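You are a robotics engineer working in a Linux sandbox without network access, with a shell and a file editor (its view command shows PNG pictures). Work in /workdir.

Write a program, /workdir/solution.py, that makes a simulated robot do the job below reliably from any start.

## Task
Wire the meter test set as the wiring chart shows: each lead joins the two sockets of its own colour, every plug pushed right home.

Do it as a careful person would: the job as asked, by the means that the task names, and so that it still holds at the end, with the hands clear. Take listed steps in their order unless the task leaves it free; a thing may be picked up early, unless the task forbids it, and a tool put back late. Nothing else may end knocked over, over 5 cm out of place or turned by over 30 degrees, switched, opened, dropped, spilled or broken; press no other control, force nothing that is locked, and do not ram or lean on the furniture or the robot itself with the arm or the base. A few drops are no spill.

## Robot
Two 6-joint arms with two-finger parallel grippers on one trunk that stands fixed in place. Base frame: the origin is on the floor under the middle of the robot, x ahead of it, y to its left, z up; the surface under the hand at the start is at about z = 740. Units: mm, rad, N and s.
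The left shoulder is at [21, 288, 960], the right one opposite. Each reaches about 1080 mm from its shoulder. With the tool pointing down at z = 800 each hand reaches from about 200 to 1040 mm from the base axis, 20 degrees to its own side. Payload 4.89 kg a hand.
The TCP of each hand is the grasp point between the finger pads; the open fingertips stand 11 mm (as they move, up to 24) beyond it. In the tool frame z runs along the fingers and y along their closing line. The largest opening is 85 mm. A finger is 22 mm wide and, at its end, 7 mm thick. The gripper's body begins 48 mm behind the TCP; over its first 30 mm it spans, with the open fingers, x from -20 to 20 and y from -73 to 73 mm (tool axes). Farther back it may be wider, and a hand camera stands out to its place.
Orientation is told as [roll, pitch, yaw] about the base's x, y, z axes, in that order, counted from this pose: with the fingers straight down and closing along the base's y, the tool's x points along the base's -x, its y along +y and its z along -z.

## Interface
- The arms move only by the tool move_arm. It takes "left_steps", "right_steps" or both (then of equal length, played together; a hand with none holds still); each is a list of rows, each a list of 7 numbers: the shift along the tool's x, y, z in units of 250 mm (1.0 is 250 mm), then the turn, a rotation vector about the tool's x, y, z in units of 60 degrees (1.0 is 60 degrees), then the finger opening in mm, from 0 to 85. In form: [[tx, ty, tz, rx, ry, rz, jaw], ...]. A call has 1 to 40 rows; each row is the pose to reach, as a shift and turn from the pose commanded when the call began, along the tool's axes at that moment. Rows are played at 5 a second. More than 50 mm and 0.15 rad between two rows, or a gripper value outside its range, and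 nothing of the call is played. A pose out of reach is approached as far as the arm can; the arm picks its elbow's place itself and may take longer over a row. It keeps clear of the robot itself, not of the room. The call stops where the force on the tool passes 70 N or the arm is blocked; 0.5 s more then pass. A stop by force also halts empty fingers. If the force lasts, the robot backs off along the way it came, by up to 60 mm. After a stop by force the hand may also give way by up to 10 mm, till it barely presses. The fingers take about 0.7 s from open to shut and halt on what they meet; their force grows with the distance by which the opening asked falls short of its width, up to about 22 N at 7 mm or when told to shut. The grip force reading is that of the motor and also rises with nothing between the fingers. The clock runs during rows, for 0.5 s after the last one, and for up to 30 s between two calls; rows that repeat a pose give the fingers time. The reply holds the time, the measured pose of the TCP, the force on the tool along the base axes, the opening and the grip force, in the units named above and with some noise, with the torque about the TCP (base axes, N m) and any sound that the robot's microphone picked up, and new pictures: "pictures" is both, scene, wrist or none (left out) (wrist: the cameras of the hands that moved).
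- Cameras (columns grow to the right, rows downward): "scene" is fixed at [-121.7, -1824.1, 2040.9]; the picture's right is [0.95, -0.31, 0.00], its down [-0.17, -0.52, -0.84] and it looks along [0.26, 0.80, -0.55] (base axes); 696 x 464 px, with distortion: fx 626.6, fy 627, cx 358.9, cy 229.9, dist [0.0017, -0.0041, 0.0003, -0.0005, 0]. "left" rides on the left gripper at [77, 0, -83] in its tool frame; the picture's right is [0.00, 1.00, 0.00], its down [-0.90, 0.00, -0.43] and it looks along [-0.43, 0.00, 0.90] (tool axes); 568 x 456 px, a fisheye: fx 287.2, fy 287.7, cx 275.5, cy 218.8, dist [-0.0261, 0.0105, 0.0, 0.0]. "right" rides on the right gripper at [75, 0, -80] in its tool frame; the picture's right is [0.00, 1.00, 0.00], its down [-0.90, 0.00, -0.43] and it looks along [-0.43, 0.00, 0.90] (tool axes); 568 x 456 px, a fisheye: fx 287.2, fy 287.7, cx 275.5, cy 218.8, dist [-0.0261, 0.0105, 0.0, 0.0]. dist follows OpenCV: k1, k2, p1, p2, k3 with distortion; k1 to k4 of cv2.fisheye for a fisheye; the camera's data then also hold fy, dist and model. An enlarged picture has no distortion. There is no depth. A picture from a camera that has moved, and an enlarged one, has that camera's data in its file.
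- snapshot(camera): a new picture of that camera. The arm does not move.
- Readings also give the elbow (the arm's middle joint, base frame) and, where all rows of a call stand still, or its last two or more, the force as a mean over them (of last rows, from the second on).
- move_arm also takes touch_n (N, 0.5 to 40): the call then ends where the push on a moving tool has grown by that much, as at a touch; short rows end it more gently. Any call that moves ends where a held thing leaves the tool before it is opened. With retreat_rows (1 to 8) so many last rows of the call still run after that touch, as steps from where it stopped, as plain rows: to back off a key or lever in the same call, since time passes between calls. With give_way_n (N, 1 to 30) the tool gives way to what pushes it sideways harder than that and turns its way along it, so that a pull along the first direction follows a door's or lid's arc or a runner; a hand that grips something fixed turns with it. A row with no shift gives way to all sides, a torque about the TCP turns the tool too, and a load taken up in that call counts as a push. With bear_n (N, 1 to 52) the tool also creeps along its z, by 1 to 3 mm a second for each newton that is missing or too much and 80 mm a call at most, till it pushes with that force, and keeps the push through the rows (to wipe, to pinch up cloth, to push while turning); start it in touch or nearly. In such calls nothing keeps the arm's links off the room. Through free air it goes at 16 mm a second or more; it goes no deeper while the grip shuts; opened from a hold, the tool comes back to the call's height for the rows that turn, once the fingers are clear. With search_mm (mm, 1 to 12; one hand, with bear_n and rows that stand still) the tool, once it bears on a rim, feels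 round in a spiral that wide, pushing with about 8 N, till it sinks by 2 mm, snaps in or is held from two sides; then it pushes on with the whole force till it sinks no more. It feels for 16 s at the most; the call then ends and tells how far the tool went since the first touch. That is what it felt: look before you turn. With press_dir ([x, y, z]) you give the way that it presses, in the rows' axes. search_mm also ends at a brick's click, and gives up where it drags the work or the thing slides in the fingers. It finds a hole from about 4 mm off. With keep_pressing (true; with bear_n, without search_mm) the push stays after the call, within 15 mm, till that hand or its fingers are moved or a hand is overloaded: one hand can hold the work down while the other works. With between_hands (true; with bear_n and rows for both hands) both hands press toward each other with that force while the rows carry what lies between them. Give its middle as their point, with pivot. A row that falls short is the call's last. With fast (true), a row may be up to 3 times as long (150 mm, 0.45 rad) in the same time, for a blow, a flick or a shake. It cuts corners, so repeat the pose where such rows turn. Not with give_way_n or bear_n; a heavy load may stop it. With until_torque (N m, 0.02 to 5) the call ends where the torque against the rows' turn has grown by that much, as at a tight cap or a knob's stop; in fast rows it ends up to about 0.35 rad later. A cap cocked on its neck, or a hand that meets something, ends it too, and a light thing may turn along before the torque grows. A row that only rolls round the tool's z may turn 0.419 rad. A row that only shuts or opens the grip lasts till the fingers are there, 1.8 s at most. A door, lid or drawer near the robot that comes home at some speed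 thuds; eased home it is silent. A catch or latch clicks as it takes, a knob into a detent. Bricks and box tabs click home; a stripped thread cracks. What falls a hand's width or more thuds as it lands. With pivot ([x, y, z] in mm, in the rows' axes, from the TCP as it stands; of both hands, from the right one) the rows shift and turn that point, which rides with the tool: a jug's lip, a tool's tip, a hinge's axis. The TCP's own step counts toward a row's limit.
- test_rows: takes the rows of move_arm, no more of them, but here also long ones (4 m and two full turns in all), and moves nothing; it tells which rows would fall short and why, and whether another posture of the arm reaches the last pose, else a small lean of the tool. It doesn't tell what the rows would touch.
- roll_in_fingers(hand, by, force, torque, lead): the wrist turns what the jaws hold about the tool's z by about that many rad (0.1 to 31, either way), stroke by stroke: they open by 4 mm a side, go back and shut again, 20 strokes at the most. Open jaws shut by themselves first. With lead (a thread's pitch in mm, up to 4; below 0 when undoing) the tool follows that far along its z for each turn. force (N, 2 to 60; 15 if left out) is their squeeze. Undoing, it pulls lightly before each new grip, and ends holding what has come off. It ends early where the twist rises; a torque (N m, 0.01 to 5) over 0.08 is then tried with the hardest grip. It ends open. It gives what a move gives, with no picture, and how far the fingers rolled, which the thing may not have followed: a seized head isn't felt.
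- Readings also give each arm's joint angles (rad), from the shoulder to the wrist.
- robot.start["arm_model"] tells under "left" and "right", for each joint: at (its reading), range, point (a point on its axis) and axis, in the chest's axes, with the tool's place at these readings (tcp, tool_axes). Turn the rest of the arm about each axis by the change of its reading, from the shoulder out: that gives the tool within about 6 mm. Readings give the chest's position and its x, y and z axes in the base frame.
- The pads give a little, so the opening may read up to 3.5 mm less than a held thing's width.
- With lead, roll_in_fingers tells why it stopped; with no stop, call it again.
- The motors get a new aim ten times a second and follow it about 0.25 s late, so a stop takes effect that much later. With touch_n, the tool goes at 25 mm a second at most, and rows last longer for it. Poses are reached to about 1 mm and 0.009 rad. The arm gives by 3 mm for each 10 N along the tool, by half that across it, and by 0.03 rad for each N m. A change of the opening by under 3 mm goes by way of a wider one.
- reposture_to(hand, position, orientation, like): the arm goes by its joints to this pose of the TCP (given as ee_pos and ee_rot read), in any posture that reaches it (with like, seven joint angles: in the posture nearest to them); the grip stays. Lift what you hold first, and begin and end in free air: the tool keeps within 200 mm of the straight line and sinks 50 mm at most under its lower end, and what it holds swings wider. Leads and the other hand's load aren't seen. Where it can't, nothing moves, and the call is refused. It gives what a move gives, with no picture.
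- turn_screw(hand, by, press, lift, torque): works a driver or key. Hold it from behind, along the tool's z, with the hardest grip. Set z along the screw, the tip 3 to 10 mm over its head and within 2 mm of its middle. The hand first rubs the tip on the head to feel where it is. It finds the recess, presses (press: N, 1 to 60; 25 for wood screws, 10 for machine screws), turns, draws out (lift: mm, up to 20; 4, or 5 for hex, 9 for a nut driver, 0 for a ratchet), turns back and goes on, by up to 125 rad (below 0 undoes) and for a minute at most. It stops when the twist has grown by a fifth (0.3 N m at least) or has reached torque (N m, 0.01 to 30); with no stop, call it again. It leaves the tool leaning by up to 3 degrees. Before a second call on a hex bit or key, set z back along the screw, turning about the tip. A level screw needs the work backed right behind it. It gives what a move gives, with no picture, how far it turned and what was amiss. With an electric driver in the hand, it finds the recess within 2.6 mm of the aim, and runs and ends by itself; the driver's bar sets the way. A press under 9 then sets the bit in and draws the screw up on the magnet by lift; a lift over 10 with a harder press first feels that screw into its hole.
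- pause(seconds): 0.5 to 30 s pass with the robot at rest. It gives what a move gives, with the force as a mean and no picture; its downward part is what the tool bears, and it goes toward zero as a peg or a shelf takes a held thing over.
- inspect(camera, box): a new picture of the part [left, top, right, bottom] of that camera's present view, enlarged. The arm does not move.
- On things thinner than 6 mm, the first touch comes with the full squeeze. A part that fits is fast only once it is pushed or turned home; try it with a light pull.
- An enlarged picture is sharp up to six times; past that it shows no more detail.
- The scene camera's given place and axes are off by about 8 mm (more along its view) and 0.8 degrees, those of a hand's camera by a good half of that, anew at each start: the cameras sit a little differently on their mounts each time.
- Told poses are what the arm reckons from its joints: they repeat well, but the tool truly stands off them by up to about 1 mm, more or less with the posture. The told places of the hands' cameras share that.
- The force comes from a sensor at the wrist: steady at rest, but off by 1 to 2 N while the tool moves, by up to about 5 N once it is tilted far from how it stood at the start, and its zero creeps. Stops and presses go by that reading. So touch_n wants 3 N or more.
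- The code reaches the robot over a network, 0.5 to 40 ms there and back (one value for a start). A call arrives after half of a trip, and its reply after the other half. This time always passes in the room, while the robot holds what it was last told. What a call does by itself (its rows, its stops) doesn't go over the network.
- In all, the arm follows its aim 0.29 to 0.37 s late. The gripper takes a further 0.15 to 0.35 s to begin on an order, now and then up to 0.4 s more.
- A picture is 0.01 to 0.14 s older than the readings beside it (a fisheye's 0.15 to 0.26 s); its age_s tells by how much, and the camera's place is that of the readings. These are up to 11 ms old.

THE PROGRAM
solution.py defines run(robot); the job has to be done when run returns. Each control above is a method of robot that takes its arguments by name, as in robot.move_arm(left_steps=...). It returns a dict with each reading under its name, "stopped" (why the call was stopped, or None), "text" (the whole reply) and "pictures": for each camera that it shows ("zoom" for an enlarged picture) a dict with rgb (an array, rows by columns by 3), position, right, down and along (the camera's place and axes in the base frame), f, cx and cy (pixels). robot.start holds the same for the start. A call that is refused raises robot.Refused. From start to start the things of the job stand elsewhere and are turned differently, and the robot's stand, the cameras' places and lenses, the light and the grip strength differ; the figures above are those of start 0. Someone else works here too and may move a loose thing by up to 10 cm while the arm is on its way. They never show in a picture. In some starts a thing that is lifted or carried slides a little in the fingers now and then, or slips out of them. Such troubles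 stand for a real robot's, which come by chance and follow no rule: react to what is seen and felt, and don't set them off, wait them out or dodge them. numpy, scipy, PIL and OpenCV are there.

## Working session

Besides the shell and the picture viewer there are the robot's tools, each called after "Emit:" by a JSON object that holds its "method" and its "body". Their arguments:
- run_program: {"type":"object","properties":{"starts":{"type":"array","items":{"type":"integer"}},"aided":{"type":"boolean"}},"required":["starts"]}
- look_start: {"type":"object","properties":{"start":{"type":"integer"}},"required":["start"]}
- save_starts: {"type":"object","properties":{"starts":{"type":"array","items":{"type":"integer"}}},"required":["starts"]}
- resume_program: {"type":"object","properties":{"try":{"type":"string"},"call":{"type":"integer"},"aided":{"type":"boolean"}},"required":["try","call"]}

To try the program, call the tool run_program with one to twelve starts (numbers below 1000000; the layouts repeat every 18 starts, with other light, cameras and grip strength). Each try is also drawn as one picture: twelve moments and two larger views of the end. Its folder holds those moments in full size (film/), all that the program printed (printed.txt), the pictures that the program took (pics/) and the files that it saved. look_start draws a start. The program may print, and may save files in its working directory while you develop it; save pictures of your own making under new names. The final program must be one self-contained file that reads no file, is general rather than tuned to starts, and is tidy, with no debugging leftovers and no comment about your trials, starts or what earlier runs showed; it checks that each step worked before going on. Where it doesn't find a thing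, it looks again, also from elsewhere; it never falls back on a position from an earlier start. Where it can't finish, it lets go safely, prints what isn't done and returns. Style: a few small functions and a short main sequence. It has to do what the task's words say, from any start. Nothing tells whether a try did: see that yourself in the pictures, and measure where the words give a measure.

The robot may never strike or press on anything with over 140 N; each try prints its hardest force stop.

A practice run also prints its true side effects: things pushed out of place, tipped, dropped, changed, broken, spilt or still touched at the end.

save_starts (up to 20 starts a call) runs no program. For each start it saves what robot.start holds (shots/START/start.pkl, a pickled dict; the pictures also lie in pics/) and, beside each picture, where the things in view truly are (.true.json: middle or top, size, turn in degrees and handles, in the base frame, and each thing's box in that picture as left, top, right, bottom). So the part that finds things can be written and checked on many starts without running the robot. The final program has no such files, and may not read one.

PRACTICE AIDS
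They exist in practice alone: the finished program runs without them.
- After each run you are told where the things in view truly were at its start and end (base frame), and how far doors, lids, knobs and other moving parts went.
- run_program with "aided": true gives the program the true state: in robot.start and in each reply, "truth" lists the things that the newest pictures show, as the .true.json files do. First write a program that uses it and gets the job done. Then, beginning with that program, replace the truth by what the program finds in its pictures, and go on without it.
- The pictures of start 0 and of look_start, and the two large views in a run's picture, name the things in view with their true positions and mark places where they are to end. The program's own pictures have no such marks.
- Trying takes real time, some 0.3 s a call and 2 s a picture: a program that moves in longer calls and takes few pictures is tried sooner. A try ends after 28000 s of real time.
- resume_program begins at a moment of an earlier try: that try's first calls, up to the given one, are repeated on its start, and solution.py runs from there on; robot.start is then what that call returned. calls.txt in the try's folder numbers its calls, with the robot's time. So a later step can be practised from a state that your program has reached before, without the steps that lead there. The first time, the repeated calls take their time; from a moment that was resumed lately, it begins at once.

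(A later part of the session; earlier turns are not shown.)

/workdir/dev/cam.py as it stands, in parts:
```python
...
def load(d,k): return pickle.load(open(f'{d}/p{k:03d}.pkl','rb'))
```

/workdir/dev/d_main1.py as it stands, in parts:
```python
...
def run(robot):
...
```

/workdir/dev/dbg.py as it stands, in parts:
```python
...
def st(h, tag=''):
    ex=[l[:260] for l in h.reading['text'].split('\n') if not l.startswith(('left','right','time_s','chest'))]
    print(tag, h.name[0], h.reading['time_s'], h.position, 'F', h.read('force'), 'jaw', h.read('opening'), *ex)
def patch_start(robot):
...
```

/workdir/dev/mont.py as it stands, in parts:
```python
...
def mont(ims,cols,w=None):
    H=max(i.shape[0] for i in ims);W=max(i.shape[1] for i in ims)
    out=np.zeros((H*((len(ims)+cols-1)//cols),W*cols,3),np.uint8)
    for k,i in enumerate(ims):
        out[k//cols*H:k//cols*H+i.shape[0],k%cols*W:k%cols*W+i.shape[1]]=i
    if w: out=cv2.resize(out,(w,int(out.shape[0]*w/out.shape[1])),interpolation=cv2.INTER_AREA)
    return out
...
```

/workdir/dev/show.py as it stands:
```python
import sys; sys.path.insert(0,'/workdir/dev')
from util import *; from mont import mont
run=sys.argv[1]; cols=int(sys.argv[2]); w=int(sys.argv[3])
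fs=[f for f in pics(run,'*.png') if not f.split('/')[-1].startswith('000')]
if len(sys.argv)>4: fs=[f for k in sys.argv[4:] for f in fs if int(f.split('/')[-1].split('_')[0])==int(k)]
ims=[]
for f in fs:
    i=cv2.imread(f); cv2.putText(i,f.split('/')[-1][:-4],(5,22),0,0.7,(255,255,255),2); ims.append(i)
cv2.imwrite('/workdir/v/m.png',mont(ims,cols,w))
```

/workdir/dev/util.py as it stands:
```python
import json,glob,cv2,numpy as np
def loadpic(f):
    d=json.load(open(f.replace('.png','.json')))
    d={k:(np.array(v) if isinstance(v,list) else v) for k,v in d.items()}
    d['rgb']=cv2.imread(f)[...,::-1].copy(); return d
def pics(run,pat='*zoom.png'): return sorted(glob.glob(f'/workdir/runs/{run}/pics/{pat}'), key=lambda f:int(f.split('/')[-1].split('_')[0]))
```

Emit:
{"method": "run_program", "body": {"starts": [0,5,13,14]}}

```text
start 0: the program ran to its end; ended at 503 s after 325 calls; force stops 0; side effects: none; picture: runs/008_start0/film.png
truly, at the start (base frame, mm): brown test lead middle [497.0, -214.0, 743.0]; brown test plug middle [434.0, -109.0, 746.0], turned 24.0 degrees; brown test plug middle [470.0, -93.0, 746.0], turned 24.0 degrees; black test lead middle [380.0, -145.0, 744.0]; black test plug middle [370.0, -24.0, 746.0], turned -3.0 degrees; black test plug middle [411.0, -26.0, 746.0], turned -3.0 degrees; grey test lead middle [345.0, -418.0, 744.0]; grey test plug middle [467.0, -409.0, 746.0], turned -95.0 degrees; grey test plug middle [464.0, -449.0, 746.0], turned -95.0 degrees; blue test lead middle [425.0, 123.0, 744.0]; blue test plug middle [457.0, 240.0, 746.0], turned -24.0 degrees; blue test plug middle [493.0, 224.0, 746.0], turned -24.0 degrees; red test lead middle [402.0, 138.0, 745.0]; red test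 plug middle [376.0, 257.0, 746.0], turned 4.0 degrees; red test plug middle [416.0, 260.0, 746.0], turned 4.0 degrees; yellow test lead middle [317.0, -145.0, 743.0]
truly, at the end (base frame, mm): brown test lead middle [474.0, 87.0, 761.0]; brown test plug middle [560.0, 211.0, 782.0], turned -74.0 degrees; brown test plug middle [601.0, 11.0, 782.0], turned -95.0 degrees; black test lead middle [475.0, -98.0, 752.0]; black test plug middle [352.0, -19.0, 746.0], turned 46.0 degrees; black test plug middle [598.0, -23.0, 782.0], turned -95.0 degrees; grey test lead middle [483.0, 17.0, 789.0]; grey test plug middle [593.0, -56.0, 782.0], turned -95.0 degrees; grey test plug middle [576.0, 145.0, 782.0], turned -77.0 degrees; blue test lead middle [515.0, 18.0, 770.0]; blue test plug middle [586.0, 112.0, 782.0], turned -73.0 degrees; blue test plug middle [601.0, 46.0, 782.0], turned -95.0 degrees; red test lead middle [523.0, -140.0, 770.0]; red test plug middle [587.0, -280.0, 782.0], turned -87.0 degrees; red test plug middle [591.0, -90.0, 782.0], turned -95.0 degrees; yellow test lead middle [445.0, -124.0, 756.0]
rray([ -4.05, -25.42]), 14), (0.97, array([-0.73,  3.46]), 6)]
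  down r 375.6 [381.4  85.  774.9] F [-0.9  0.5 -0.3] jaw 22.1
  carried r 378.5 [381.2  85.6 792.4] F [-0.4  1.3 -0.2] jaw 0.0 stopped in row 3 (right hand): the held thing left the tool; the commanded pose is now the measured one
green survey [(0.84, array([381.6, 115. ]), 120)]
  near right [(0.97, array([ -4.36, -24.45]), 4), (0.97, array([-0.02,  4.03]), -4)]
  down r 396.9 [380.9  85.2 774.7] F [-0.6  0.7  0.2] jaw 22.1
  carried r 399.1 [380.6  85.8 793.3] F [-0.1  1.4 -0.8] jaw 0.0 stopped in row 3 (right hand): the held thing left the tool; the commanded pose is now the measured one
green survey [(0.83, array([380.6, 116. ]), 120), (0.52, array([394.6,  91. ]), 300)]
  near right [(0.98, array([1.53, 4.35]), -4), (0.97, array([ -2.87, -23.02]), 4)]
  down r 417.2 [385.1 114.8 776.2] F [-1.   0.  -0.4] jaw 22.1
  carried r 423.2 [ 459.8 -148.2  837.3] F [-0.1  0.1 -0.2] jaw 0.0
green survey [(0.83, array([381.6, 115. ]), 120)]
  near right [(0.97, array([ -3.44, -21.04]), 4), (0.97, array([0.96, 6.33]), -4)]
  down r 440.1 [381.1  88.6 775.3] F [-0.9  0.  -0.5] jaw 22.1
  carried r 442.7 [382.3  89.  793.3] F [ 0.   0.8 -0.9] jaw 0.0 stopped in row 3 (right hand): the held thing left the tool; the commanded pose is now the measured one
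grey survey [(0.78, array([ 464.6, -411. ]), 0), (0.72, array([ 461.6, -451. ]), 0), (0.61, array([ 244.6, -567. ]), 270)]
  near right [(0.84, array([4. , 0.5]), -4), (0.73, array([  1. , -40.5]), -6)]
  down r 455.1 [ 462.3 -410.   766.3] F [-0.1  0.5 -0.4] jaw 22.1
  carried r 460.4 [469.4 -46.4 837.3] F [ 0.1 -0.4 -0.5] jaw 11.5
  depth [19.92 -0.01  1.59] r 468.8 [588.4 -55.9 803.5] F [-0.8 -0.5 -0.2] jaw 11.5 the right tool went since the first touch: [12.1, -0.9, 1.1] stopped in row 3 (right hand): it sank and bears again, or is held from two sides; the commanded pose is now the measured one
grey survey [(0.81, array([ 444.6, -381. ]), 270), (0.52, array([ 244.6, -567. ]), 270)]
  near right [(0.82, array([2. , 3.5]), 0), (0.73, array([ 2.5, -5.5]), 2)]
  down r 482.3 [ 445.8 -371.1  766.3] F [ 0.5 -0.4  0.1] jaw 21.6
  carried r 488.5 [455.8 112.5 835.2] F [ 0.  -0.6 -0.3] jaw 11.5
  depth [16.86 -0.29  1.93] r 496.6 [568.5 142.9 803.3] F [-1.3  0.3  0.2] jaw 11.5 the right tool went since the first touch: [11.9, 3.1, 1.2] stopped in row 3 (right hand): it sank and bears again, or is held from two sides; the commanded pose is now the measured one

start 5: the program ran to its end; ended at 494 s after 313 calls; force stops 1, the hardest at 70 N; side effects: none; picture: runs/008_start5/film.png
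truly, at the start (base frame, mm): brown test lead middle [651.0, -6.0, 743.0]; brown test plug middle [636.0, 115.0, 746.0], turned 0.0 degrees; brown test plug middle [676.0, 115.0, 746.0], turned 0.0 degrees; black test lead middle [583.0, 0.0, 744.0]; black test plug middle [567.0, 121.0, 746.0], turned 0.0 degrees; black test plug middle [607.0, 121.0, 746.0], turned 0.0 degrees; grey test lead middle [530.0, -228.0, 743.0]; grey test plug middle [644.0, -270.0, 746.0], turned -118.0 degrees; grey test plug middle [625.0, -306.0, 746.0], turned -119.0 degrees; blue test lead middle [714.0, 349.0, 743.0]; blue test plug middle [654.0, 456.0, 746.0], turned 20.0 degrees; blue test plug middle [692.0, 470.0, 746.0], turned 20.0 degrees; red test lead middle [586.0, 319.0, 743.0]; red test plug middle [568.0, 440.0, 746.0], turned 1.0 degrees; red test plug middle [608.0, 440.0, 746.0], turned 0.0 degrees; yellow test lead middle [517.0, 0.0, 743.0]
truly, at the end (base frame, mm): brown test lead middle [703.0, 270.0, 765.0]; brown test plug middle [730.0, 360.0, 783.0], turned -89.0 degrees; brown test plug middle [772.0, 162.0, 782.0], turned -97.0 degrees; black test lead middle [659.0, 44.0, 753.0]; black test plug middle [556.0, 125.0, 746.0], turned 30.0 degrees; black test plug middle [770.0, 127.0, 782.0], turned -96.0 degrees; grey test lead middle [650.0, 185.0, 772.0]; grey test plug middle [765.0, 94.0, 782.0], turned -97.0 degrees; grey test plug middle [732.0, 292.0, 783.0], turned -94.0 degrees; blue test lead middle [706.0, 242.0, 756.0]; blue test plug middle [732.0, 258.0, 783.0], turned -89.0 degrees; blue test plug middle [744.0, 190.0, 748.0], turned 84.0 degrees; red test lead middle [685.0, -35.0, 769.0]; red test plug middle [762.0, 60.0,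 782.0], turned -96.0 degrees; red test plug middle [768.0, -130.0, 782.0], turned -90.0 degrees; yellow test lead middle [673.0, -67.0, 766.0]
 0.2] jaw 21.6 stops so far: 1, the hardest at 70 N
  carried l 380.0 [628.    7.  837.9] F [-0.1  0.4 -0.6] jaw 11.5 stops so far: 1, the hardest at 70 N
  depth [16.75  0.63  1.36] l 387.9 [743.8  -6.8 804.1] F [ 0.  -1.1  0. ] jaw 11.5 the left tool went since the first touch: [8.8, -1.2, 0.9] stops so far: 1, the hardest at 70 N stopped in row 3 (left hand): it sank and bears again, or is held from two sides; the commanded pose is now the measured one
green survey [(0.85, array([565.2 , 347.13]), 110)]
  near left [(0.94, array([ 2.86, -0.55]), -4), (0.74, array([0.55, 8.71]), -4)]
  down l 402.0 [569.5 340.7 766.5] F [-0.4 -0.5  0.2] jaw 21.6 stops so far: 1, the hardest at 70 N
  carried l 407.7 [640.6 -96.8 837.3] F [-0.1 -0.4 -0.2] jaw 11.5 stops so far: 1, the hardest at 70 N
  depth [18.81  0.02  1.05] l 421.9 [760.2 -97.  803. ] F [ 1.8 -1.3  0. ] jaw 11.5 the left tool went since the first touch: [6.6, -0.8, 0.5] heard: snap stops so far: 1, the hardest at 70 N stopped in row 3 (left hand): it sank and bears again, or is held from two sides; the commanded pose is now the measured one
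grey survey [(0.82, array([ 624.2 , -305.87]), 330), (0.8, array([ 644.2 , -270.87]), 330), (0.5, array([ 618.2 , -259.87]), 160)]
  near right [(0.79, array([-1.73,  1.  ]), 2), (0.57, array([11.19, -7.62]), -2)]
  down r 437.9 [ 637.  -266.4  765.4] F [ 0.1 -0.3 -0.1] jaw 21.6 stops so far: 1, the hardest at 70 N
  carried r 443.2 [638.7 107.4 836.3] F [ 0.5 -1.   0.1] jaw 11.5 stops so far: 1, the hardest at 70 N
  depth [18.54  0.63  1.91] r 454.0 [757.4  94.7 803. ] F [-0.8  0.4  0.6] jaw 11.5 the right tool went since the first touch: [5.5, -0.8, 0.5] heard: snap stops so far: 1, the hardest at 70 N stopped in row 3 (right hand): it sank and bears again, or is held from two sides; the commanded pose is now the measured one
grey survey [(0.81, array([ 606.2 , -224.87]), 270)]
  near left [(0.87, array([3., 1.]), 2), (0.74, array([ 3.5, -8. ]), 2)]
  down l 472.6 [ 607.9 -218.2  766.3] F [-0.7 -1.2  0. ] jaw 21.6 stops so far: 1, the hardest at 70 N
  carried l 478.7 [604.9 290.2 838.2] F [ 0.1 -1.8 -0.6] jaw 11.5 stops so far: 1, the hardest at 70 N
  depth [22.1   1.23  0.71] l 488.6 [727.9 292.  804.1] F [ 0.6 -1.6 -0.5] jaw 11.5 the left tool went since the first touch: [6.2, 0.1, 0.4] heard: snap stops so far: 1, the hardest at 70 N stopped in row 3 (left hand): it sank and bears again, or is held from two sides; the commanded pose is now the measured one

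start 13: the program ran to its end; ended at 435 s after 275 calls; force stops 0; side effects: none; picture: runs/008_start13/film.png
truly, at the start (base frame, mm): brown test lead middle [442.0, -201.0, 743.0]; brown test plug middle [439.0, -78.0, 746.0], turned -7.0 degrees; brown test plug middle [480.0, -83.0, 746.0], turned -7.0 degrees; black test lead middle [428.0, -84.0, 744.0]; black test plug middle [439.0, 39.0, 746.0], turned -13.0 degrees; black test plug middle [472.0, 29.0, 746.0], turned -9.0 degrees; grey test lead middle [284.0, -419.0, 742.0]; grey test plug middle [406.0, -413.0, 746.0], turned -95.0 degrees; grey test plug middle [402.0, -453.0, 746.0], turned -95.0 degrees; blue test lead middle [499.0, 71.0, 744.0]; blue test plug middle [442.0, 181.0, 746.0], turned 16.0 degrees; blue test plug middle [481.0, 192.0, 746.0], turned 16.0 degrees; red test lead middle [436.0, 208.0, 743.0]; red test plug middle [389.0, 321.0, 746.0], turned 14.0 degrees; red test plug middle [428.0, 330.0, 746.0], turned 14.0 degrees; yellow test lead middle [322.0, -110.0, 743.0]
truly, at the end (base frame, mm): brown test lead middle [494.0, 98.0, 764.0]; brown test plug middle [588.0, 12.0, 782.0], turned -95.0 degrees; brown test plug middle [564.0, 217.0, 782.0], turned -87.0 degrees; black test lead middle [424.0, 3.0, 752.0]; black test plug middle [586.0, -22.0, 782.0], turned 86.0 degrees; black test plug middle [470.0, 74.0, 748.0], turned 75.0 degrees; grey test lead middle [477.0, 43.0, 774.0]; grey test plug middle [583.0, -56.0, 782.0], turned -95.0 degrees; grey test plug middle [567.0, 149.0, 782.0], turned -88.0 degrees; blue test lead middle [506.0, 67.0, 757.0]; blue test plug middle [568.0, 115.0, 782.0], turned -95.0 degrees; blue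 test plug middle [585.0, 47.0, 782.0], turned 79.0 degrees; red test lead middle [492.0, -180.0, 768.0]; red test plug middle [580.0, -90.0, 782.0], turned -94.0 degrees; red test plug middle [579.0, -269.0, 782.0], turned -89.0 degrees; yellow test lead middle [322.0, -110.0, 743.0]
92.83, -170.41]), 280)]
  near right []
green survey [(0.88, array([300.83, 273.59]), 80), (0.87, array([339.83, 268.59]), 80), (0.52, array([335.83, 240.59]), 260), (0.5, array([324.83, 103.59]), 260)]
  near left [(0.96, array([-41.28,   7.79]), 4), (0.93, array([-1.45,  3.3 ]), 4)]
  down l 320.5 [297.7 270.6 766. ] F [ 0.3 -0.1 -0.7] jaw 21.6
  carried l 326.5 [ 448.5 -146.7  837. ] F [0.1 0.8 0.3] jaw 11.5
  depth [20.01 -0.41  1.18] l 336.3 [ 567.4 -156.9  803.4] F [-1.4 -0.1  0.1] jaw 11.5 the left tool went since the first touch: [6.8, -0.4, 1.2] heard: snap stopped in row 3 (left hand): it sank and bears again, or is held from two sides; the commanded pose is now the measured one
green survey [(0.85, array([369.83, 196.59]), 110), (0.51, array([402.83, 101.59]), 290)]
  near right [(0.9, array([ 3.25, -3.07]), -4), (0.72, array([0.94, 6.19]), -4)]
  down r 353.0 [374.6 187.6 765.6] F [ 0.  -0.6  0.6] jaw 21.6
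  carried r 359.0 [ 453.3 -236.3  836. ] F [-0.9  0.2  0.3] jaw 11.5
  depth [17.99  0.04  2.13] r 368.2 [ 570.8 -235.1  803.4] F [-2.5 -0.8  0.7] jaw 11.5 the right tool went since the first touch: [15.7, 0.2, 2.2] heard: snap stopped in row 3 (right hand): it sank and bears again, or is held from two sides; the commanded pose is now the measured one
grey survey [(0.74, array([ 400.83, -416.41]), 350), (0.72, array([ 396.83, -456.41]), 350), (0.69, array([ 236.83, -563.41]), 260)]
  near right [(0.85, array([3.16, 3.51]), 4), (0.74, array([ -0.43, -36.99]), 4)]
  down r 379.0 [ 397.9 -412.4  766.4] F [-1.5 -0.5  0.5] jaw 21.6
  carried r 384.7 [457.  -45.7 835.7] F [-1.4 -0.9  0.3] jaw 11.5
  depth [18.97 -0.04  1.41] r 394.2 [575.4 -55.  802.9] F [-3.4  0.4  0. ] jaw 11.5 the right tool went since the first touch: [6.6, -0.4, 0.9] heard: snap stopped in row 3 (right hand): it sank and bears again, or is held from two sides; the commanded pose is now the measured one
grey survey [(0.8, array([ 390.83, -371.41]), 260), (0.66, array([ 240.83, -564.41]), 270)]
  near right [(0.85, array([2.4 , 2.11]), 2), (0.71, array([ 1.83, -6.92]), 4)]
  down r 408.0 [ 394.7 -363.7  766.5] F [ 0.2 -0.1  1. ] jaw 21.6
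  carried r 414.4 [439.7 145.4 836.2] F [-0.8 -0.4  0.7] jaw 11.5
  depth [20.51 -0.64  0.28] r 428.4 [560.9 148.8 802. ] F [-1.7 -0.8  0.2] jaw 11.5 the right tool went since the first touch: [6.8, 0.0, 0.1] heard: snap stopped in row 3 (right hand): it sank and bears again, or is held from two sides; the commanded pose is now the measured one

start 14: the program ran to its end; ended at 442 s after 297 calls; force stops 0; side effects: none; picture: runs/008_start14/film.png
truly, at the start (base frame, mm): brown test lead middle [446.0, -145.0, 743.0]; brown test plug middle [437.0, -24.0, 746.0], turned -3.0 degrees; brown test plug middle [477.0, -26.0, 746.0], turned -3.0 degrees; black test lead middle [378.0, -162.0, 744.0]; black test plug middle [367.0, -40.0, 746.0], turned -2.0 degrees; black test plug middle [408.0, -42.0, 746.0], turned -2.0 degrees; grey test lead middle [398.0, -481.0, 744.0]; grey test plug middle [505.0, -423.0, 746.0], turned -70.0 degrees; grey test plug middle [519.0, -461.0, 746.0], turned -70.0 degrees; blue test lead middle [441.0, 137.0, 744.0]; blue test plug middle [453.0, 258.0, 746.0], turned -14.0 degrees; blue test plug middle [493.0, 248.0, 746.0], turned -14.0 degrees; red test lead middle [396.0, 156.0, 743.0]; red test plug middle [369.0, 275.0, 746.0], turned 5.0 degrees; red test plug middle [410.0, 278.0, 746.0], turned 5.0 degrees; yellow test lead middle [317.0, -150.0, 743.0]
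truly, at the end (base frame, mm): brown test lead middle [498.0, 105.0, 767.0]; brown test plug middle [575.0, 10.0, 782.0], turned -89.0 degrees; brown test plug middle [591.0, 219.0, 782.0], turned -81.0 degrees; black test lead middle [456.0, -99.0, 757.0]; black test plug middle [576.0, -24.0, 782.0], turned -89.0 degrees; black test plug middle [448.0, -70.0, 746.0], turned -145.0 degrees; grey test lead middle [497.0, 44.0, 771.0]; grey test plug middle [578.0, -58.0, 782.0], turned -89.0 degrees; grey test plug middle [604.0, 152.0, 782.0], turned -83.0 degrees; blue test lead middle [494.0, 79.0, 766.0]; blue test plug middle [609.0, 119.0, 782.0], turned -81.0 degrees; blue test plug middle [576.0, 45.0, 782.0], turned -91.0 degrees; red test lead middle [483.0, -178.0, 764.0]; red test plug middle [579.0, -92.0, 782.0], turned -89.0 degrees; red test plug middle [562.0, -258.0, 782.0], turned 85.0 degrees; yellow test lead middle [462.0, -201.0, 775.0]
 297.21]), 90), (0.53, array([333.88, 269.21]), 260), (0.5, array([298.88, 269.21]), 280)]
  near left [(0.96, array([-41.5,   4. ]), 0), (0.93, array([-1.,  4.]), 0)]
  down l 330.8 [294.7 295.1 766.2] F [0.  0.1 1.2] jaw 22.4
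  carried l 337.1 [ 455.2 -160.8  836.1] F [0.7 0.4 0.3] jaw 11.5
  depth [17.31 -1.32  0.91] l 344.7 [ 572.1 -159.5  802.2] F [ 2.3 -0.2  0. ] jaw 11.5 the left tool went since the first touch: [15.1, -1.1, 0.8] heard: snap stopped in row 3 (left hand): it sank and bears again, or is held from two sides; the commanded pose is now the measured one
green survey [(0.9, array([365.88, 186.21]), 110), (0.51, array([371.88, 158.21]), 280)]
  near right [(0.94, array([ 3.93, -4.95]), -4), (0.74, array([1.62, 4.31]), -4)]
  down r 362.4 [371.6 176.  765.9] F [-0.4 -0.6 -0.4] jaw 22.4
  carried r 368.0 [ 439.6 -215.9  835.9] F [-0.2  0.7 -1. ] jaw 11.5
  depth [18.86  0.38  1.71] r 380.6 [ 559.4 -224.3  802.1] F [-2.3  1.  -0.8] jaw 11.5 the right tool went since the first touch: [7.1, -0.4, 1.2] heard: snap stopped in row 3 (right hand): it sank and bears again, or is held from two sides; the commanded pose is now the measured one
grey survey [(0.84, array([ 502.88, -424.79]), 20), (0.8, array([ 516.88, -462.79]), 20), (0.67, array([ 231.88, -563.79]), 270), (0.67, array([ 241.88, -565.79]), 270)]
  near right [(0.85, array([-11.84,  39.85]), 2), (0.84, array([2.18, 1.32]), 0)]
  down r 391.4 [ 499.2 -425.3  766.4] F [-0.1  0.4 -0.8] jaw 22.4
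  carried r 396.7 [452.6 -60.  834.6] F [-0.2  0.4 -1. ] jaw 11.5
  depth [20.07 -0.46  3.15] r 407.5 [572.8 -58.5 803.5] F [ 0.2  0.6 -1.6] jaw 11.5 the right tool went since the first touch: [15.3, -0.1, 3.8] heard: snap stopped in row 3 (right hand): it sank and bears again, or is held from two sides; the commanded pose is now the measured one
grey survey [(0.78, array([ 480.88, -383.79]), 280), (0.67, array([ 241.88, -563.79]), 270), (0.67, array([ 231.88, -563.79]), 270), (0.53, array([ 475.88, -355.79]), 100)]
  near right [(0.85, array([0.64, 2.14]), 2), (0.72, array([ 2.29, -7.21]), 2)]
  down r 420.8 [ 480.3 -375.6  765.3] F [ 0.   0.4 -1. ] jaw 22.4
  carried r 426.9 [480.  132.5 834.8] F [ 0.2  0.1 -1. ] jaw 11.5
  depth [18.94  0.08  2.85] r 435.6 [597.5 150.9 803.2] F [-0.9 -0.2 -1.1] jaw 11.5 the right tool went since the first touch: [15.5, 2.1, 2.4] heard: snap stopped in row 3 (right hand): it sank and bears again, or is held from two sides; the commanded pose is now the measured one
```

```bash
cd /workdir
python3 -c "
import cv2,glob
from dev.mont import mont
ims=[]
for s in (0,5,13,14):
    fs=sorted(glob.glob(f'runs/008_start{s}/film/*')); print(len(fs), fs[-2:])
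"; for s in 0 5 13 14; do echo == $s; grep -E "depth|survey|stop" runs/008_start$s/printed.txt | sed -E 's/array//g; s/stopped in row 3 .*sank.*//; s/stops so far[^N]*N//; s/the (left|right) tool went since the first touch/went/; s/F \[[^]]*\]//' | awk '/survey/{c=$1;next}{print c,$0}' | cut -c1-150; done
```

```text
12 ['runs/008_start0/film/10_423s.png', 'runs/008_start0/film/11_503s.png']
12 ['runs/008_start5/film/10_411s.png', 'runs/008_start5/film/11_494s.png']
12 ['runs/008_start13/film/10_368s.png', 'runs/008_start13/film/11_435s.png']
12 ['runs/008_start14/film/10_364s.png', 'runs/008_start14/film/11_442s.png']
== 0
brown   depth [19.09 -0.04  0.99] r 76.9 [593.2  11.9 802.9]  jaw 11.5 went: [6.9, -0.1, 0.4] heard: snap 
brown   depth [17.94 -0.3   0.33] l 109.5 [552.7 209.3 803.3]  jaw 11.5 went: [6.8, 1.7, 1.5] heard: snap 
blue   depth [18.67 -0.25  0.63] l 135.5 [579.4 110.9 803.6]  jaw 11.5 went: [6.6, 2.0, 1.0] heard: snap 
blue   depth [16.52 -0.42 -0.45] l 161.7 [594.3  46.2 802.6]  jaw 11.5 went: [7.4, -0.6, 0.4] 
black   depth [21.46 -0.35 -0.45] l 190.4 [593.1 -21.9 802.6]  jaw 12.0 went: [6.6, -0.6, 0.6] heard: snap 
red   depth [20.   -0.56  0.95] l 243.0 [585.5 -89.7 804. ]  jaw 12.0 went: [6.9, -0.6, 1.1] heard: snap 
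red   depth [20.48 -0.05  1.59] r 275.7 [ 581.7 -281.3  802.8]  jaw 12.0 went: [11.3, 0.9, 0.9] heard: snap 
yellow   depth [17.14  0.03  1.09] r 303.9 [ 580.  -123.4  803. ]  jaw 11.5 went: [5.8, -0.4, 0.7] heard: snap 
green   carried r 378.5 [381.2  85.6 792.4]  jaw 0.0 stopped in row 3 (right hand): the held thing left the tool; the commanded pose is now the measur
green   carried r 399.1 [380.6  85.8 793.3]  jaw 0.0 stopped in row 3 (right hand): the held thing left the tool; the commanded pose is now the measur
green   carried r 442.7 [382.3  89.  793.3]  jaw 0.0 stopped in row 3 (right hand): the held thing left the tool; the commanded pose is now the measur
grey   depth [19.92 -0.01  1.59] r 468.8 [588.4 -55.9 803.5]  jaw 11.5 went: [12.1, -0.9, 1.1] 
grey   depth [16.86 -0.29  1.93] r 496.6 [568.5 142.9 803.3]  jaw 11.5 went: [11.9, 3.1, 1.2] 
== 5
brown   depth [17.71  0.69  0.76] l 76.6 [765.3 161.9 803.5]  jaw 11.5 went: [5.1, -0.5, 0.5] heard: snap 
brown   depth [17.81  0.93  0.91] l 101.7 [723.5 359.7 804.3]  jaw 12.0 went: [9.1, -0.1, 0.9] 
blue   depth [17.05  0.94  1.01] l 128.3 [722.9 257.7 804.4]  jaw 11.5 went: [9.2, 0.0, 0.6] heard: snap 
blue   depth [ 3.07 -7.39  8.06] l 171.3 [753.9 189.4 810.8]  jaw 11.5 went: [0.7, -2.5, 1.5] 
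black   down l 191.3 [608.9 114.1 766.6]  jaw 21.6 
black   carried l 196.6 [644.5 141.7 837.8]  jaw 12.0 
black   depth [20.83  0.82  0.46] l 206.6 [764.3 127.9 803.2]  jaw 12.0 went: [6.9, -1.0, 0.6] heard: snap  
red   down l 237.5 [569.3 429.9 766.6]  jaw 21.6 
red   carried l 243.0 [636.3  73.9 836.1]  jaw 11.5 
red   depth [17.27  0.39  0.66] l 253.2 [752.5  60.4 803.4]  jaw 11.5 went: [6.6, -1.0, 0.6] heard: snap  
red   down l 266.2 [624.8 407.3 766.8]  jaw 21.6 
red   carried l 272.5 [ 641.8 -131.   836. ]  jaw 12.0 
red   depth [19.28  0.42  1.75] l 281.1 [ 760.6 -130.6  803.7]  jaw 12.0 went: [14.6, -0.2, 1.0] heard: snap  
yellow   down l 293.5 [540.2 113.8 772.2]  jaw 21.6 
yellow   carried l 297.2 [571.4  87.9 834.1]  jaw 0.0  stopped in row 9 (left hand): the held thing left the tool; the commanded pose is now the measu
yellow   down l 308.7 [593.5  90.5 767.7]  jaw 22.1 
yellow   carried l 313.8 [632.1  40.9 837.4]  jaw 12.0 
yellow   depth [18.92  0.13  0.16] l 326.9 [750.   26.2 802.9]  jaw 12.0 went: [5.2, -1.3, 0.5] heard: snap  
yellow   down r 342.6 [497.8 117.1 766. ]  jaw 22.1 
yellow   carried r 348.5 [ 641.1 -164.5  834.9]  jaw 11.5 
yellow   depth [22.   -0.24  2.12] r 358.8 [ 763.5 -164.5  803. ]  jaw 11.5 went: [6.9, -0.1, 1.2] heard: snap  
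green   down l 374.3 [491.4 423.3 765.6]  jaw 21.6 
green   carried l 380.0 [628.    7.  837.9]  jaw 11.5 
green   depth [16.75  0.63  1.36] l 387.9 [743.8  -6.8 804.1]  jaw 11.5 went: [8.8, -1.2, 0.9]  
green   down l 402.0 [569.5 340.7 766.5]  jaw 21.6 
green   carried l 407.7 [640.6 -96.8 837.3]  jaw 11.5 
green   depth [18.81  0.02  1.05] l 421.9 [760.2 -97.  803. ]  jaw 11.5 went: [6.6, -0.8, 0.5] heard: snap  
grey   down r 437.9 [ 637.  -266.4  765.4]  jaw 21.6 
grey   carried r 443.2 [638.7 107.4 836.3]  jaw 11.5 
grey   depth [18.54  0.63  1.91] r 454.0 [757.4  94.7 803. ]  jaw 11.5 went: [5.5, -0.8, 0.5] heard: snap  
grey   down l 472.6 [ 607.9 -218.2  766.3]  jaw 21.6 
grey   carried l 478.7 [604.9 290.2 838.2]  jaw 11.5 
grey   depth [22.1   1.23  0.71] l 488.6 [727.9 292.  804.1]  jaw 11.5 went: [6.2, 0.1, 0.4] heard: snap  
== 13
brown   depth [18.01  0.2   1.21] r 71.0 [579.9  13.1 802.7]  jaw 11.5 went: [6.3, -0.2, 1.1] heard: snap 
brown   depth [20.56 -1.27 -0.04] l 107.2 [557.7 215.8 802.8]  jaw 11.5 went: [7.1, -0.5, 0.4] heard: snap 
blue   depth [19.76 -0.   -0.04] l 136.6 [560.5 115.1 802.8]  jaw 12.0 went: [7.3, 0.3, 0.6] heard: snap 
blue   depth [10.91 -2.07  0.68] l 165.0 [575.   45.5 802.9]  jaw 11.5 went: [7.7, -2.5, 0.1] 
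black   depth [19.87 -0.05  0.68] l 191.9 [578.5 -21.  802.9]  jaw 11.5 went: [6.7, 0.0, 0.6] heard: snap 
red   depth [20.42 -0.54  0.98] l 241.9 [573.4 -89.3 803.2]  jaw 11.5 went: [6.7, -0.7, 1.0] heard: snap 
red   depth [20.74 -0.14 -0.53] l 273.1 [ 572.3 -269.5  802.3]  jaw 11.5 went: [16.8, 0.0, -1.2] heard: snap 
green   depth [20.01 -0.41  1.18] l 336.3 [ 567.4 -156.9  803.4]  jaw 11.5 went: [6.8, -0.4, 1.2] heard: snap 
green   depth [17.99  0.04  2.13] r 368.2 [ 570.8 -235.1  803.4]  jaw 11.5 went: [15.7, 0.2, 2.2] heard: snap 
grey   depth [18.97 -0.04  1.41] r 394.2 [575.4 -55.  802.9]  jaw 11.5 went: [6.6, -0.4, 0.9] heard: snap 
grey   depth [20.51 -0.64  0.28] r 428.4 [560.9 148.8 802. ]  jaw 11.5 went: [6.8, 0.0, 0.1] heard: snap 
== 14
brown   depth [16.48 -0.1   3.45] r 68.4 [568.2   9.8 803.8]  jaw 11.5 went: [13.6, 0.0, 3.4] 
brown   depth [18.89 -1.3   2.32] l 98.4 [586.  218.2 803.6]  jaw 11.5 went: [14.3, 0.8, 2.9] 
blue   depth [18.86 -0.26  2.02] l 124.3 [601.9 118.5 803.3]  jaw 11.5 went: [10.6, 2.2, 1.0] heard: snap 
blue   depth [17.49 -1.28  2.11] l 149.0 [568.4  44.5 803.4]  jaw 11.5 went: [12.7, 0.1, 1.3] heard: snap 
black   depth [18.09 -1.71  4.51] l 177.0 [570.3 -23.9 805.8]  jaw 11.5 went: [14.3, -1.4, 4.1] 
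red   depth [16.42 -0.39  1.21] l 231.6 [569.9 -90.6 802.5]  jaw 11.5 went: [5.8, 1.2, 0.3] heard: snap 
red   depth [17.46  0.67  3.01] r 263.5 [ 555.4 -257.8  803.4]  jaw 11.5 went: [14.1, -0.2, 3.1] 
yellow   depth [14.36  0.11  0.95] r 288.6 [ 568.1 -126.   801.3]  jaw 12.2 went: [5.4, 0.1, 0.9] 
yellow   depth [19.43  0.32  2.71] r 316.1 [ 554.7 -292.2  803.1]  jaw 11.5 went: [15.8, -0.6, 2.6] heard: snap 
green   depth [17.31 -1.32  0.91] l 344.7 [ 572.1 -159.5  802.2]  jaw 11.5 went: [15.1, -1.1, 0.8] heard: snap 
green   depth [18.86  0.38  1.71] r 380.6 [ 559.4 -224.3  802.1]  jaw 11.5 went: [7.1, -0.4, 1.2] heard: snap 
grey   depth [20.07 -0.46  3.15] r 407.5 [572.8 -58.5 803.5]  jaw 11.5 went: [15.3, -0.1, 3.8] heard: snap 
grey   depth [18.94  0.08  2.85] r 435.6 [597.5 150.9 803.2]  jaw 11.5 went: [15.5, 2.1, 2.4] heard: snap 
```

View /workdir/runs/008_start14/film.png

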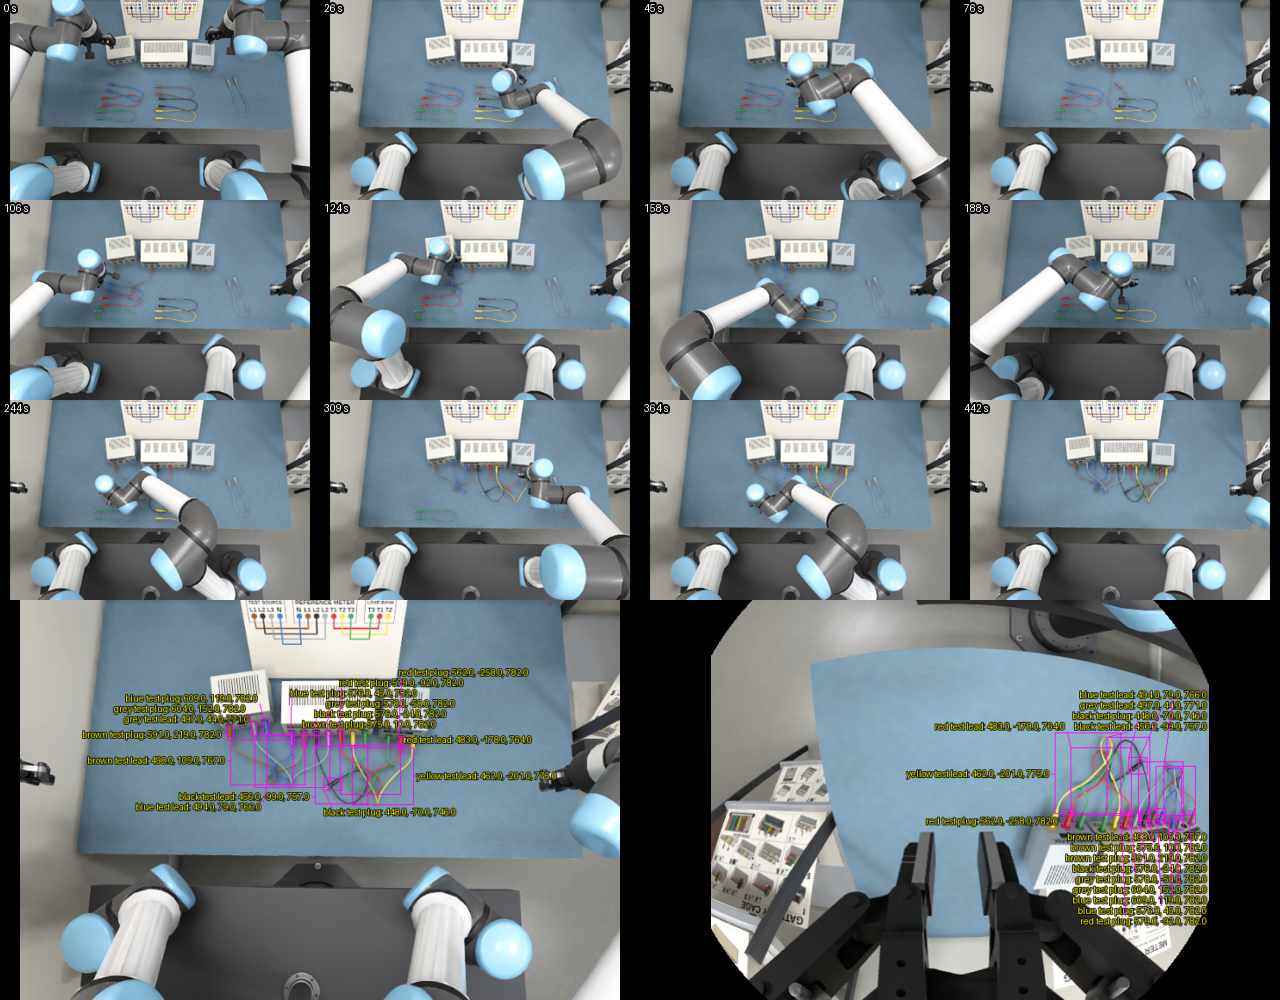

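```bash
cd /workdir && for s in 14 5; do grep -A1 -E "^black" runs/008_start$s/printed.txt | sed 's/array//g' | cut -c1-170; done; grep -A4 -E "^blue" runs/008_start5/printed.txt | sed 's/array//g' | cut -c1-200 | tail -12;  grep -A1 -E "^yellow" runs/008_start13/printed.txt | sed 's/array//g' | cut -c1-170|head -4; grep -A1 -E "^yellow" runs/008_start0/printed.txt | sed 's/array//g' | cut -c1-170|tail -4; cat > dev/idx.py <<'EOF'
import sys; sys.path.insert(0,'/workdir/dev')
from util import *
o=[]
for f in pics(sys.argv[1]):
    d=json.load(open(f.replace('.png','.json')))
    z=d['position'][2]; k='S' if z>1070 and d['along'][2]<-.88 else 'H' if 955<z<985 else 'c' if 897<z<912 and d['f']>1000 else 'i' if z<890 and d['f']>1000 else 'p'
    o.append(f.split('/')[-1].split('_')[0]+k)
print(' '.join(o))
EOF
python3 dev/idx.py 008_start5; python3 dev/idx.py 008_start14
```

```text
black survey [(0.63, ([239.88,  -4.79]), 270), (0.62, ([364.88, -43.79]), 90), (0.59, ([408.88, -44.79]), 80), (0.57, ([230.88,   1.21]), 270)]
  near left [(0.74, ([2.5, 3.5]), -2), (0.6, ([42.5,  0.5]), -2)]
--
black survey [(0.64, ([239.88,  -5.79]), 270), (0.62, ([418.88, -44.79]), 40), (0.57, ([231.88,  22.21]), 90), (0.54, ([327.88, -56.79]), 270)]
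  near left []
black survey [(0.64, ([243.88,  -6.79]), 270), (0.62, ([422.88, -45.79]), 40), (0.6, ([231.88,   1.21]), 270), (0.54, ([331.88, -57.79]), 270)]
  near left []
black survey [(0.63, ([242.88,  -6.79]), 270), (0.62, ([421.88, -44.79]), 40), (0.61, ([231.88,   1.21]), 270), (0.53, ([330.88, -57.79]), 270)]
  near left []
black survey [(0.66, ([418.2 ,  39.13]), 270), (0.66, ([418.2 ,  76.13]), 90), (0.6, ([565.2 , 116.13]), 90), (0.57, ([604.2 , 116.13]), 90)]
  near left []
black survey [(0.64, ([419.2 ,  82.13]), 100), (0.58, ([607.2 , 117.13]), 90), (0.57, ([568.2 , 117.13]), 90), (0.55, ([420.2 ,  35.13]), 260)]
  near left [(0.69, ([1.5, 2.5]), -2), (0.62, ([-41.5,   2.5]), 4)]
--
black survey [(0.63, ([419.2 ,  78.13]), 90), (0.61, ([419.2 ,  40.13]), 270), (0.59, ([562.2 , 120.13]), 100)]
  near left []
black survey [(0.6, ([419.2 ,  85.13]), 100), (0.58, ([566.2 , 119.13]), 100), (0.53, ([420.2 ,  37.13]), 260)]
black survey [(0.6, ([419.2 , 300.13]), 100), (0.56, ([419.2 , 255.13]), 260)]
black survey []
red survey [(0.99, ([612.2 , 434.13]), 90), (0.99, ([572.2 , 434.13]), 90), (0.52, ([575.2 , 406.13]), 280), (0.52, ([610.2 , 406.13]), 260)]
blue survey [(0.88, ([651.2 , 452.13]), 110), (0.82, ([688.2 , 467.13]), 110), (0.53, ([717.2 , 382.13]), 290), (0.5, ([711.2 , 284.13]), 300)]
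  near left [(0.94, ([-33.49, -13.25]), 0), (0.91, ([4.1 , 0.43]), 0)]
  down l 114.2 [656.9 448.1 766.7] F [0.3 0.2 0.2] jaw 21.6
  carried l 120.2 [605.7 256.4 837.5] F [ 2.8  0.6 -1. ] jaw 11.5
  depth [17.05  0.94  1.01] l 128.3 [722.9 257.7 804.4] F [ 0.5 -0.4  0. ] jaw 11.5 the left tool went since the first touch: [9.2, 0.0, 0.6] heard: snap stopped in row 3 (left hand): it sank and bear
blue survey [(0.84, ([691.2 , 466.13]), 110), (0.52, ([719.2 , 384.13]), 290)]
  near left [(0.95, ([2.48, 1.97]), 0), (0.73, ([-0.3 , 11.06]), -2)]
  down l 141.3 [696.1 462.8 766.7] F [-0.6 -0.2  0.5] jaw 21.6
  carried l 147.4 [653.5 209.1 836.7] F [ 4.2  3.2 -3.3] jaw 11.5
  depth [ 3.07 -7.39  8.06] l 171.3 [753.9 189.4 810.8] F [-6.9 -0.3 -2.2] jaw 11.5 the left tool went since the first touch: [0.7, -2.5, 1.5] stops so far: 1, the hardest at 70 N
yellow survey [(0.66, ([344.83,  14.59]), 90), (0.65, ([301.83,  14.59]), 90), (0.54, ([ 342.83, -165.41]), 260), (0.52, ([ 290.83, -168.41]), 280)]
  near right []
yellow survey [(0.65, ([304.83,   7.59]), 90), (0.62, ([346.83,  10.59]), 90), (0.54, ([ 344.83, -169.41]), 260), (0.51, ([ 292.83, -171.41]), 280)]
  near right []
  near right [(0.79, ([ 2.69, -1.66]), -2), (0.62, ([-4.64,  7.86]), -4)]
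--
yellow survey [(0.95, ([339.6, -25. ]), 130), (0.53, ([355.6, -49. ]), 300), (0.52, ([ 430.6, -138. ]), 200), (0.51, ([ 448.6, -163. ]), 270)]
  near right [(0.79, ([ 1.41, -0.12]), -2), (0.61, ([-5.92,  9.39]), -4)]
006p 008p 010p 013p 015H 017p 020H 024p 026p 028p 031p 033H 035p 038H 043S 046H 053c 056p 058i 064p 066S 069H 076c 078p 081i 087p 089S 092H 099c 101p 104i 110p 112S 115H 122c 124p 126i 132p 134S 136H 139S 141H 148c 150p 152i 158p 160S 162H 164S 167S 170S 173S 176H 182c 184p 187i 192p 194S 197H 203c 205p 207i 213p 215S 217H 224c 227S 229H 236c 238p 240i 246p 248S 251H 258c 260p 262i 267p 270S 273H 279c 281p 283i 289p 291S 293H 299c 301p 303i 309p 312S 315H 321c 323p 325i 331p 333S 336H 342c 344p 347i 352p
006p 008p 010p 013p 015H 017p 020H 024p 026p 028p 031p 033H 035p 038H 042S 044H 052c 054p 056i 062p 064S 068H 076c 078p 080i 086p 088S 091H 098c 100p 103i 109p 111S 114H 121c 123p 125i 131p 133S 135H 142c 145p 147i 153p 155S 157H 160S 162H 164S 167H 169S 171H 178c 180p 182i 188p 190S 193H 200c 202p 204i 210p 212S 214H 221c 223p 225i 230p 233S 235H 241c 244p 246i 251p 254S 257H 263c 265p 267i 273p 275S 278H 285c 287p 289i 295p 297S 299H 305c 307p 309i 315p 317S 319H 325c 327p 330i 335p
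```

```bash
cd /workdir && python3 dev/show.py 008_start5 4 1800 134 141 148 150 152 158 160 162; python3 dev/idx.py 008_start13;python3 dev/idx.py 008_start0
```

```text
006p 008p 010p 013p 015H 017p 020H 024p 027p 029p 031p 034H 036p 038H 042S 045H 052c 055p 057i 063p 065S 069H 077c 079p 081i 087p 089S 092H 099c 101p 103i 109p 111S 114H 121c 123p 125i 131p 133S 135H 142c 145p 147i 153p 155S 157H 159S 162H 164S 166H 168S 171H 177c 180p 182i 187p 190S 192H 199c 201p 203i 208p 211S 214H 216S 218H 221S 223H 225S 227H 231S 233H 239c 241p 244i 249p 251S 255H 261c 263p 265i 271p 273S 275H 281c 283p 285i 291p 293S 295H 302c 304p 306i 311p
006p 008p 010p 013p 015H 017p 020H 024p 026p 029p 031p 033H 036p 038H 042S 045H 052c 055p 057i 063p 065S 069H 077c 079p 081i 087p 089S 092H 099c 101p 103i 109p 111S 114H 121c 123p 125i 131p 133S 135H 142c 145p 147i 153p 155S 157S 160H 162S 164H 166S 169H 171S 173H 180c 182p 184i 190p 192S 195H 202c 204p 206i 212p 214S 216H 223c 225p 227i 233p 235S 237H 244c 247S 249H 256c 259S 261H 268c 272S 275H 281i 286S 289H 295i 300S 303p 310c 314S 317H 323i 327S 329H 335c 337p 339i 344p 347S 349H 355c 357p 359i 365p
```

View /workdir/v/m.png

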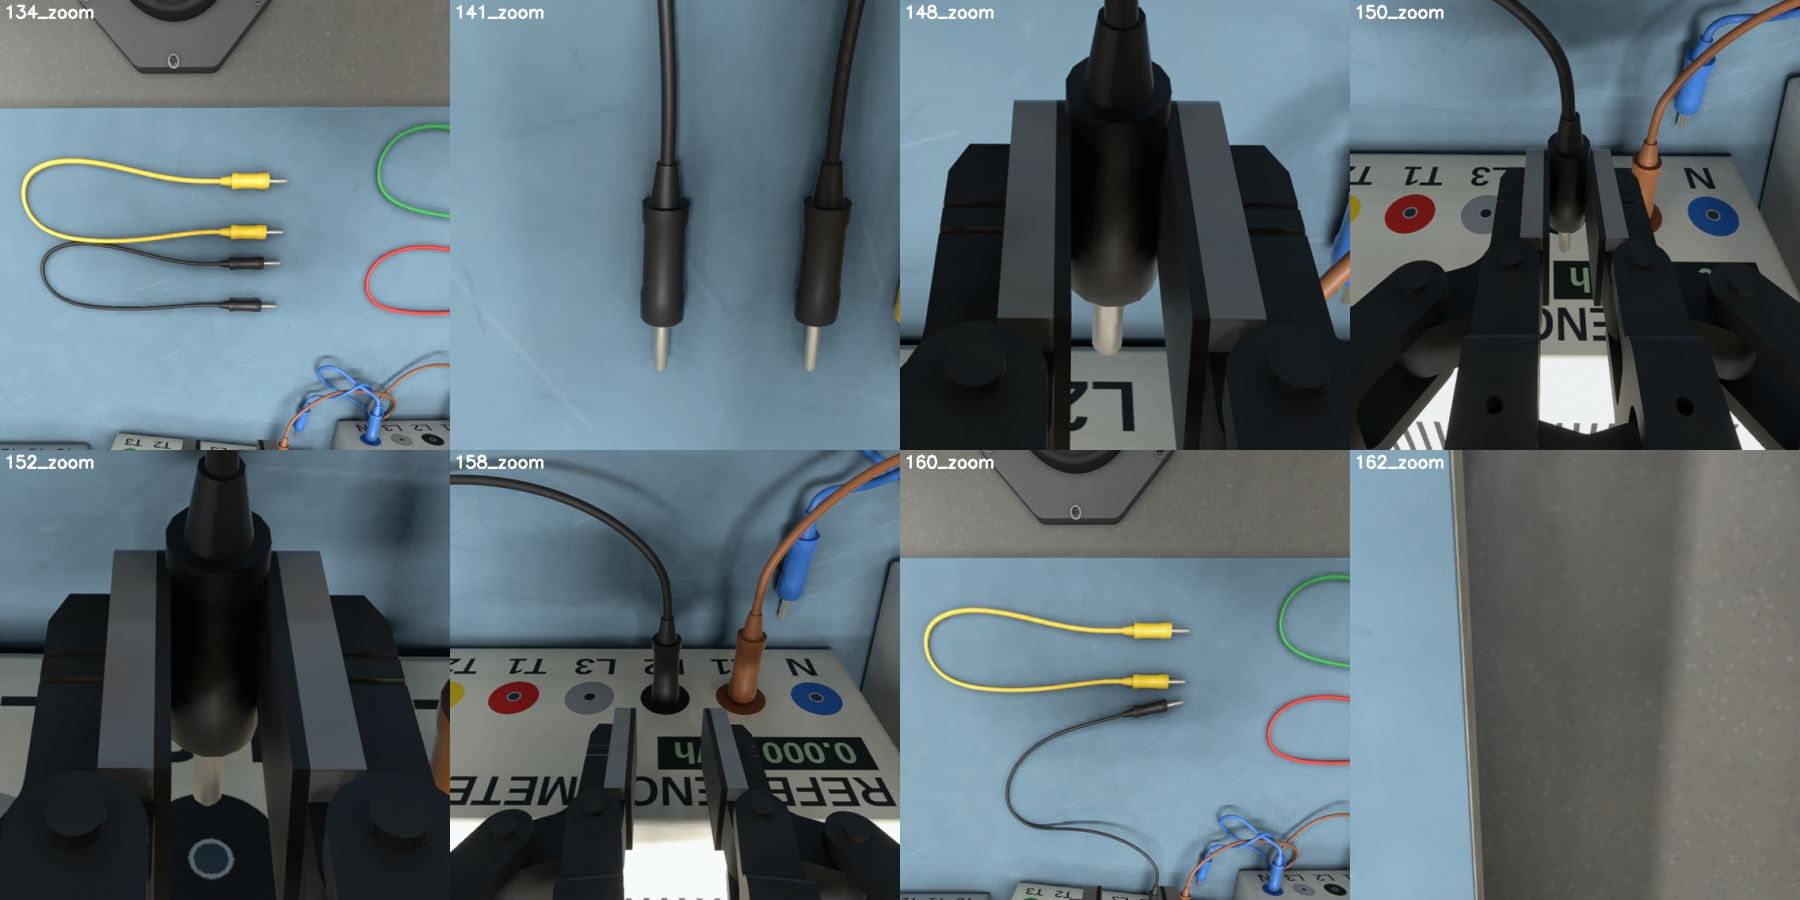

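```bash
cd /workdir && python3 - <<'EOF'
import sys; sys.path.insert(0,'dev')
from util import *; from mont import mont
def L(run,k,crop=None):
    i=cv2.imread(f'runs/{run}/pics/{k:03d}_zoom.png')
    if crop: i=cv2.resize(i[crop[1]:crop[3],crop[0]:crop[2]],(568,568),interpolation=cv2.INTER_CUBIC)
    cv2.putText(i,f'{run[4:]} {k}',(5,22),0,0.7,(255,255,255),2); return i
cv2.imwrite('v/m.png',mont([L('008_start5',k) for k in (89,112,124,126)]+[L('008_start5',134,(330,368,530,568)),L('008_start0',300),L('008_start0',317),L('008_start13',214)],4,1800))
EOF
```

```text
(no output)
```

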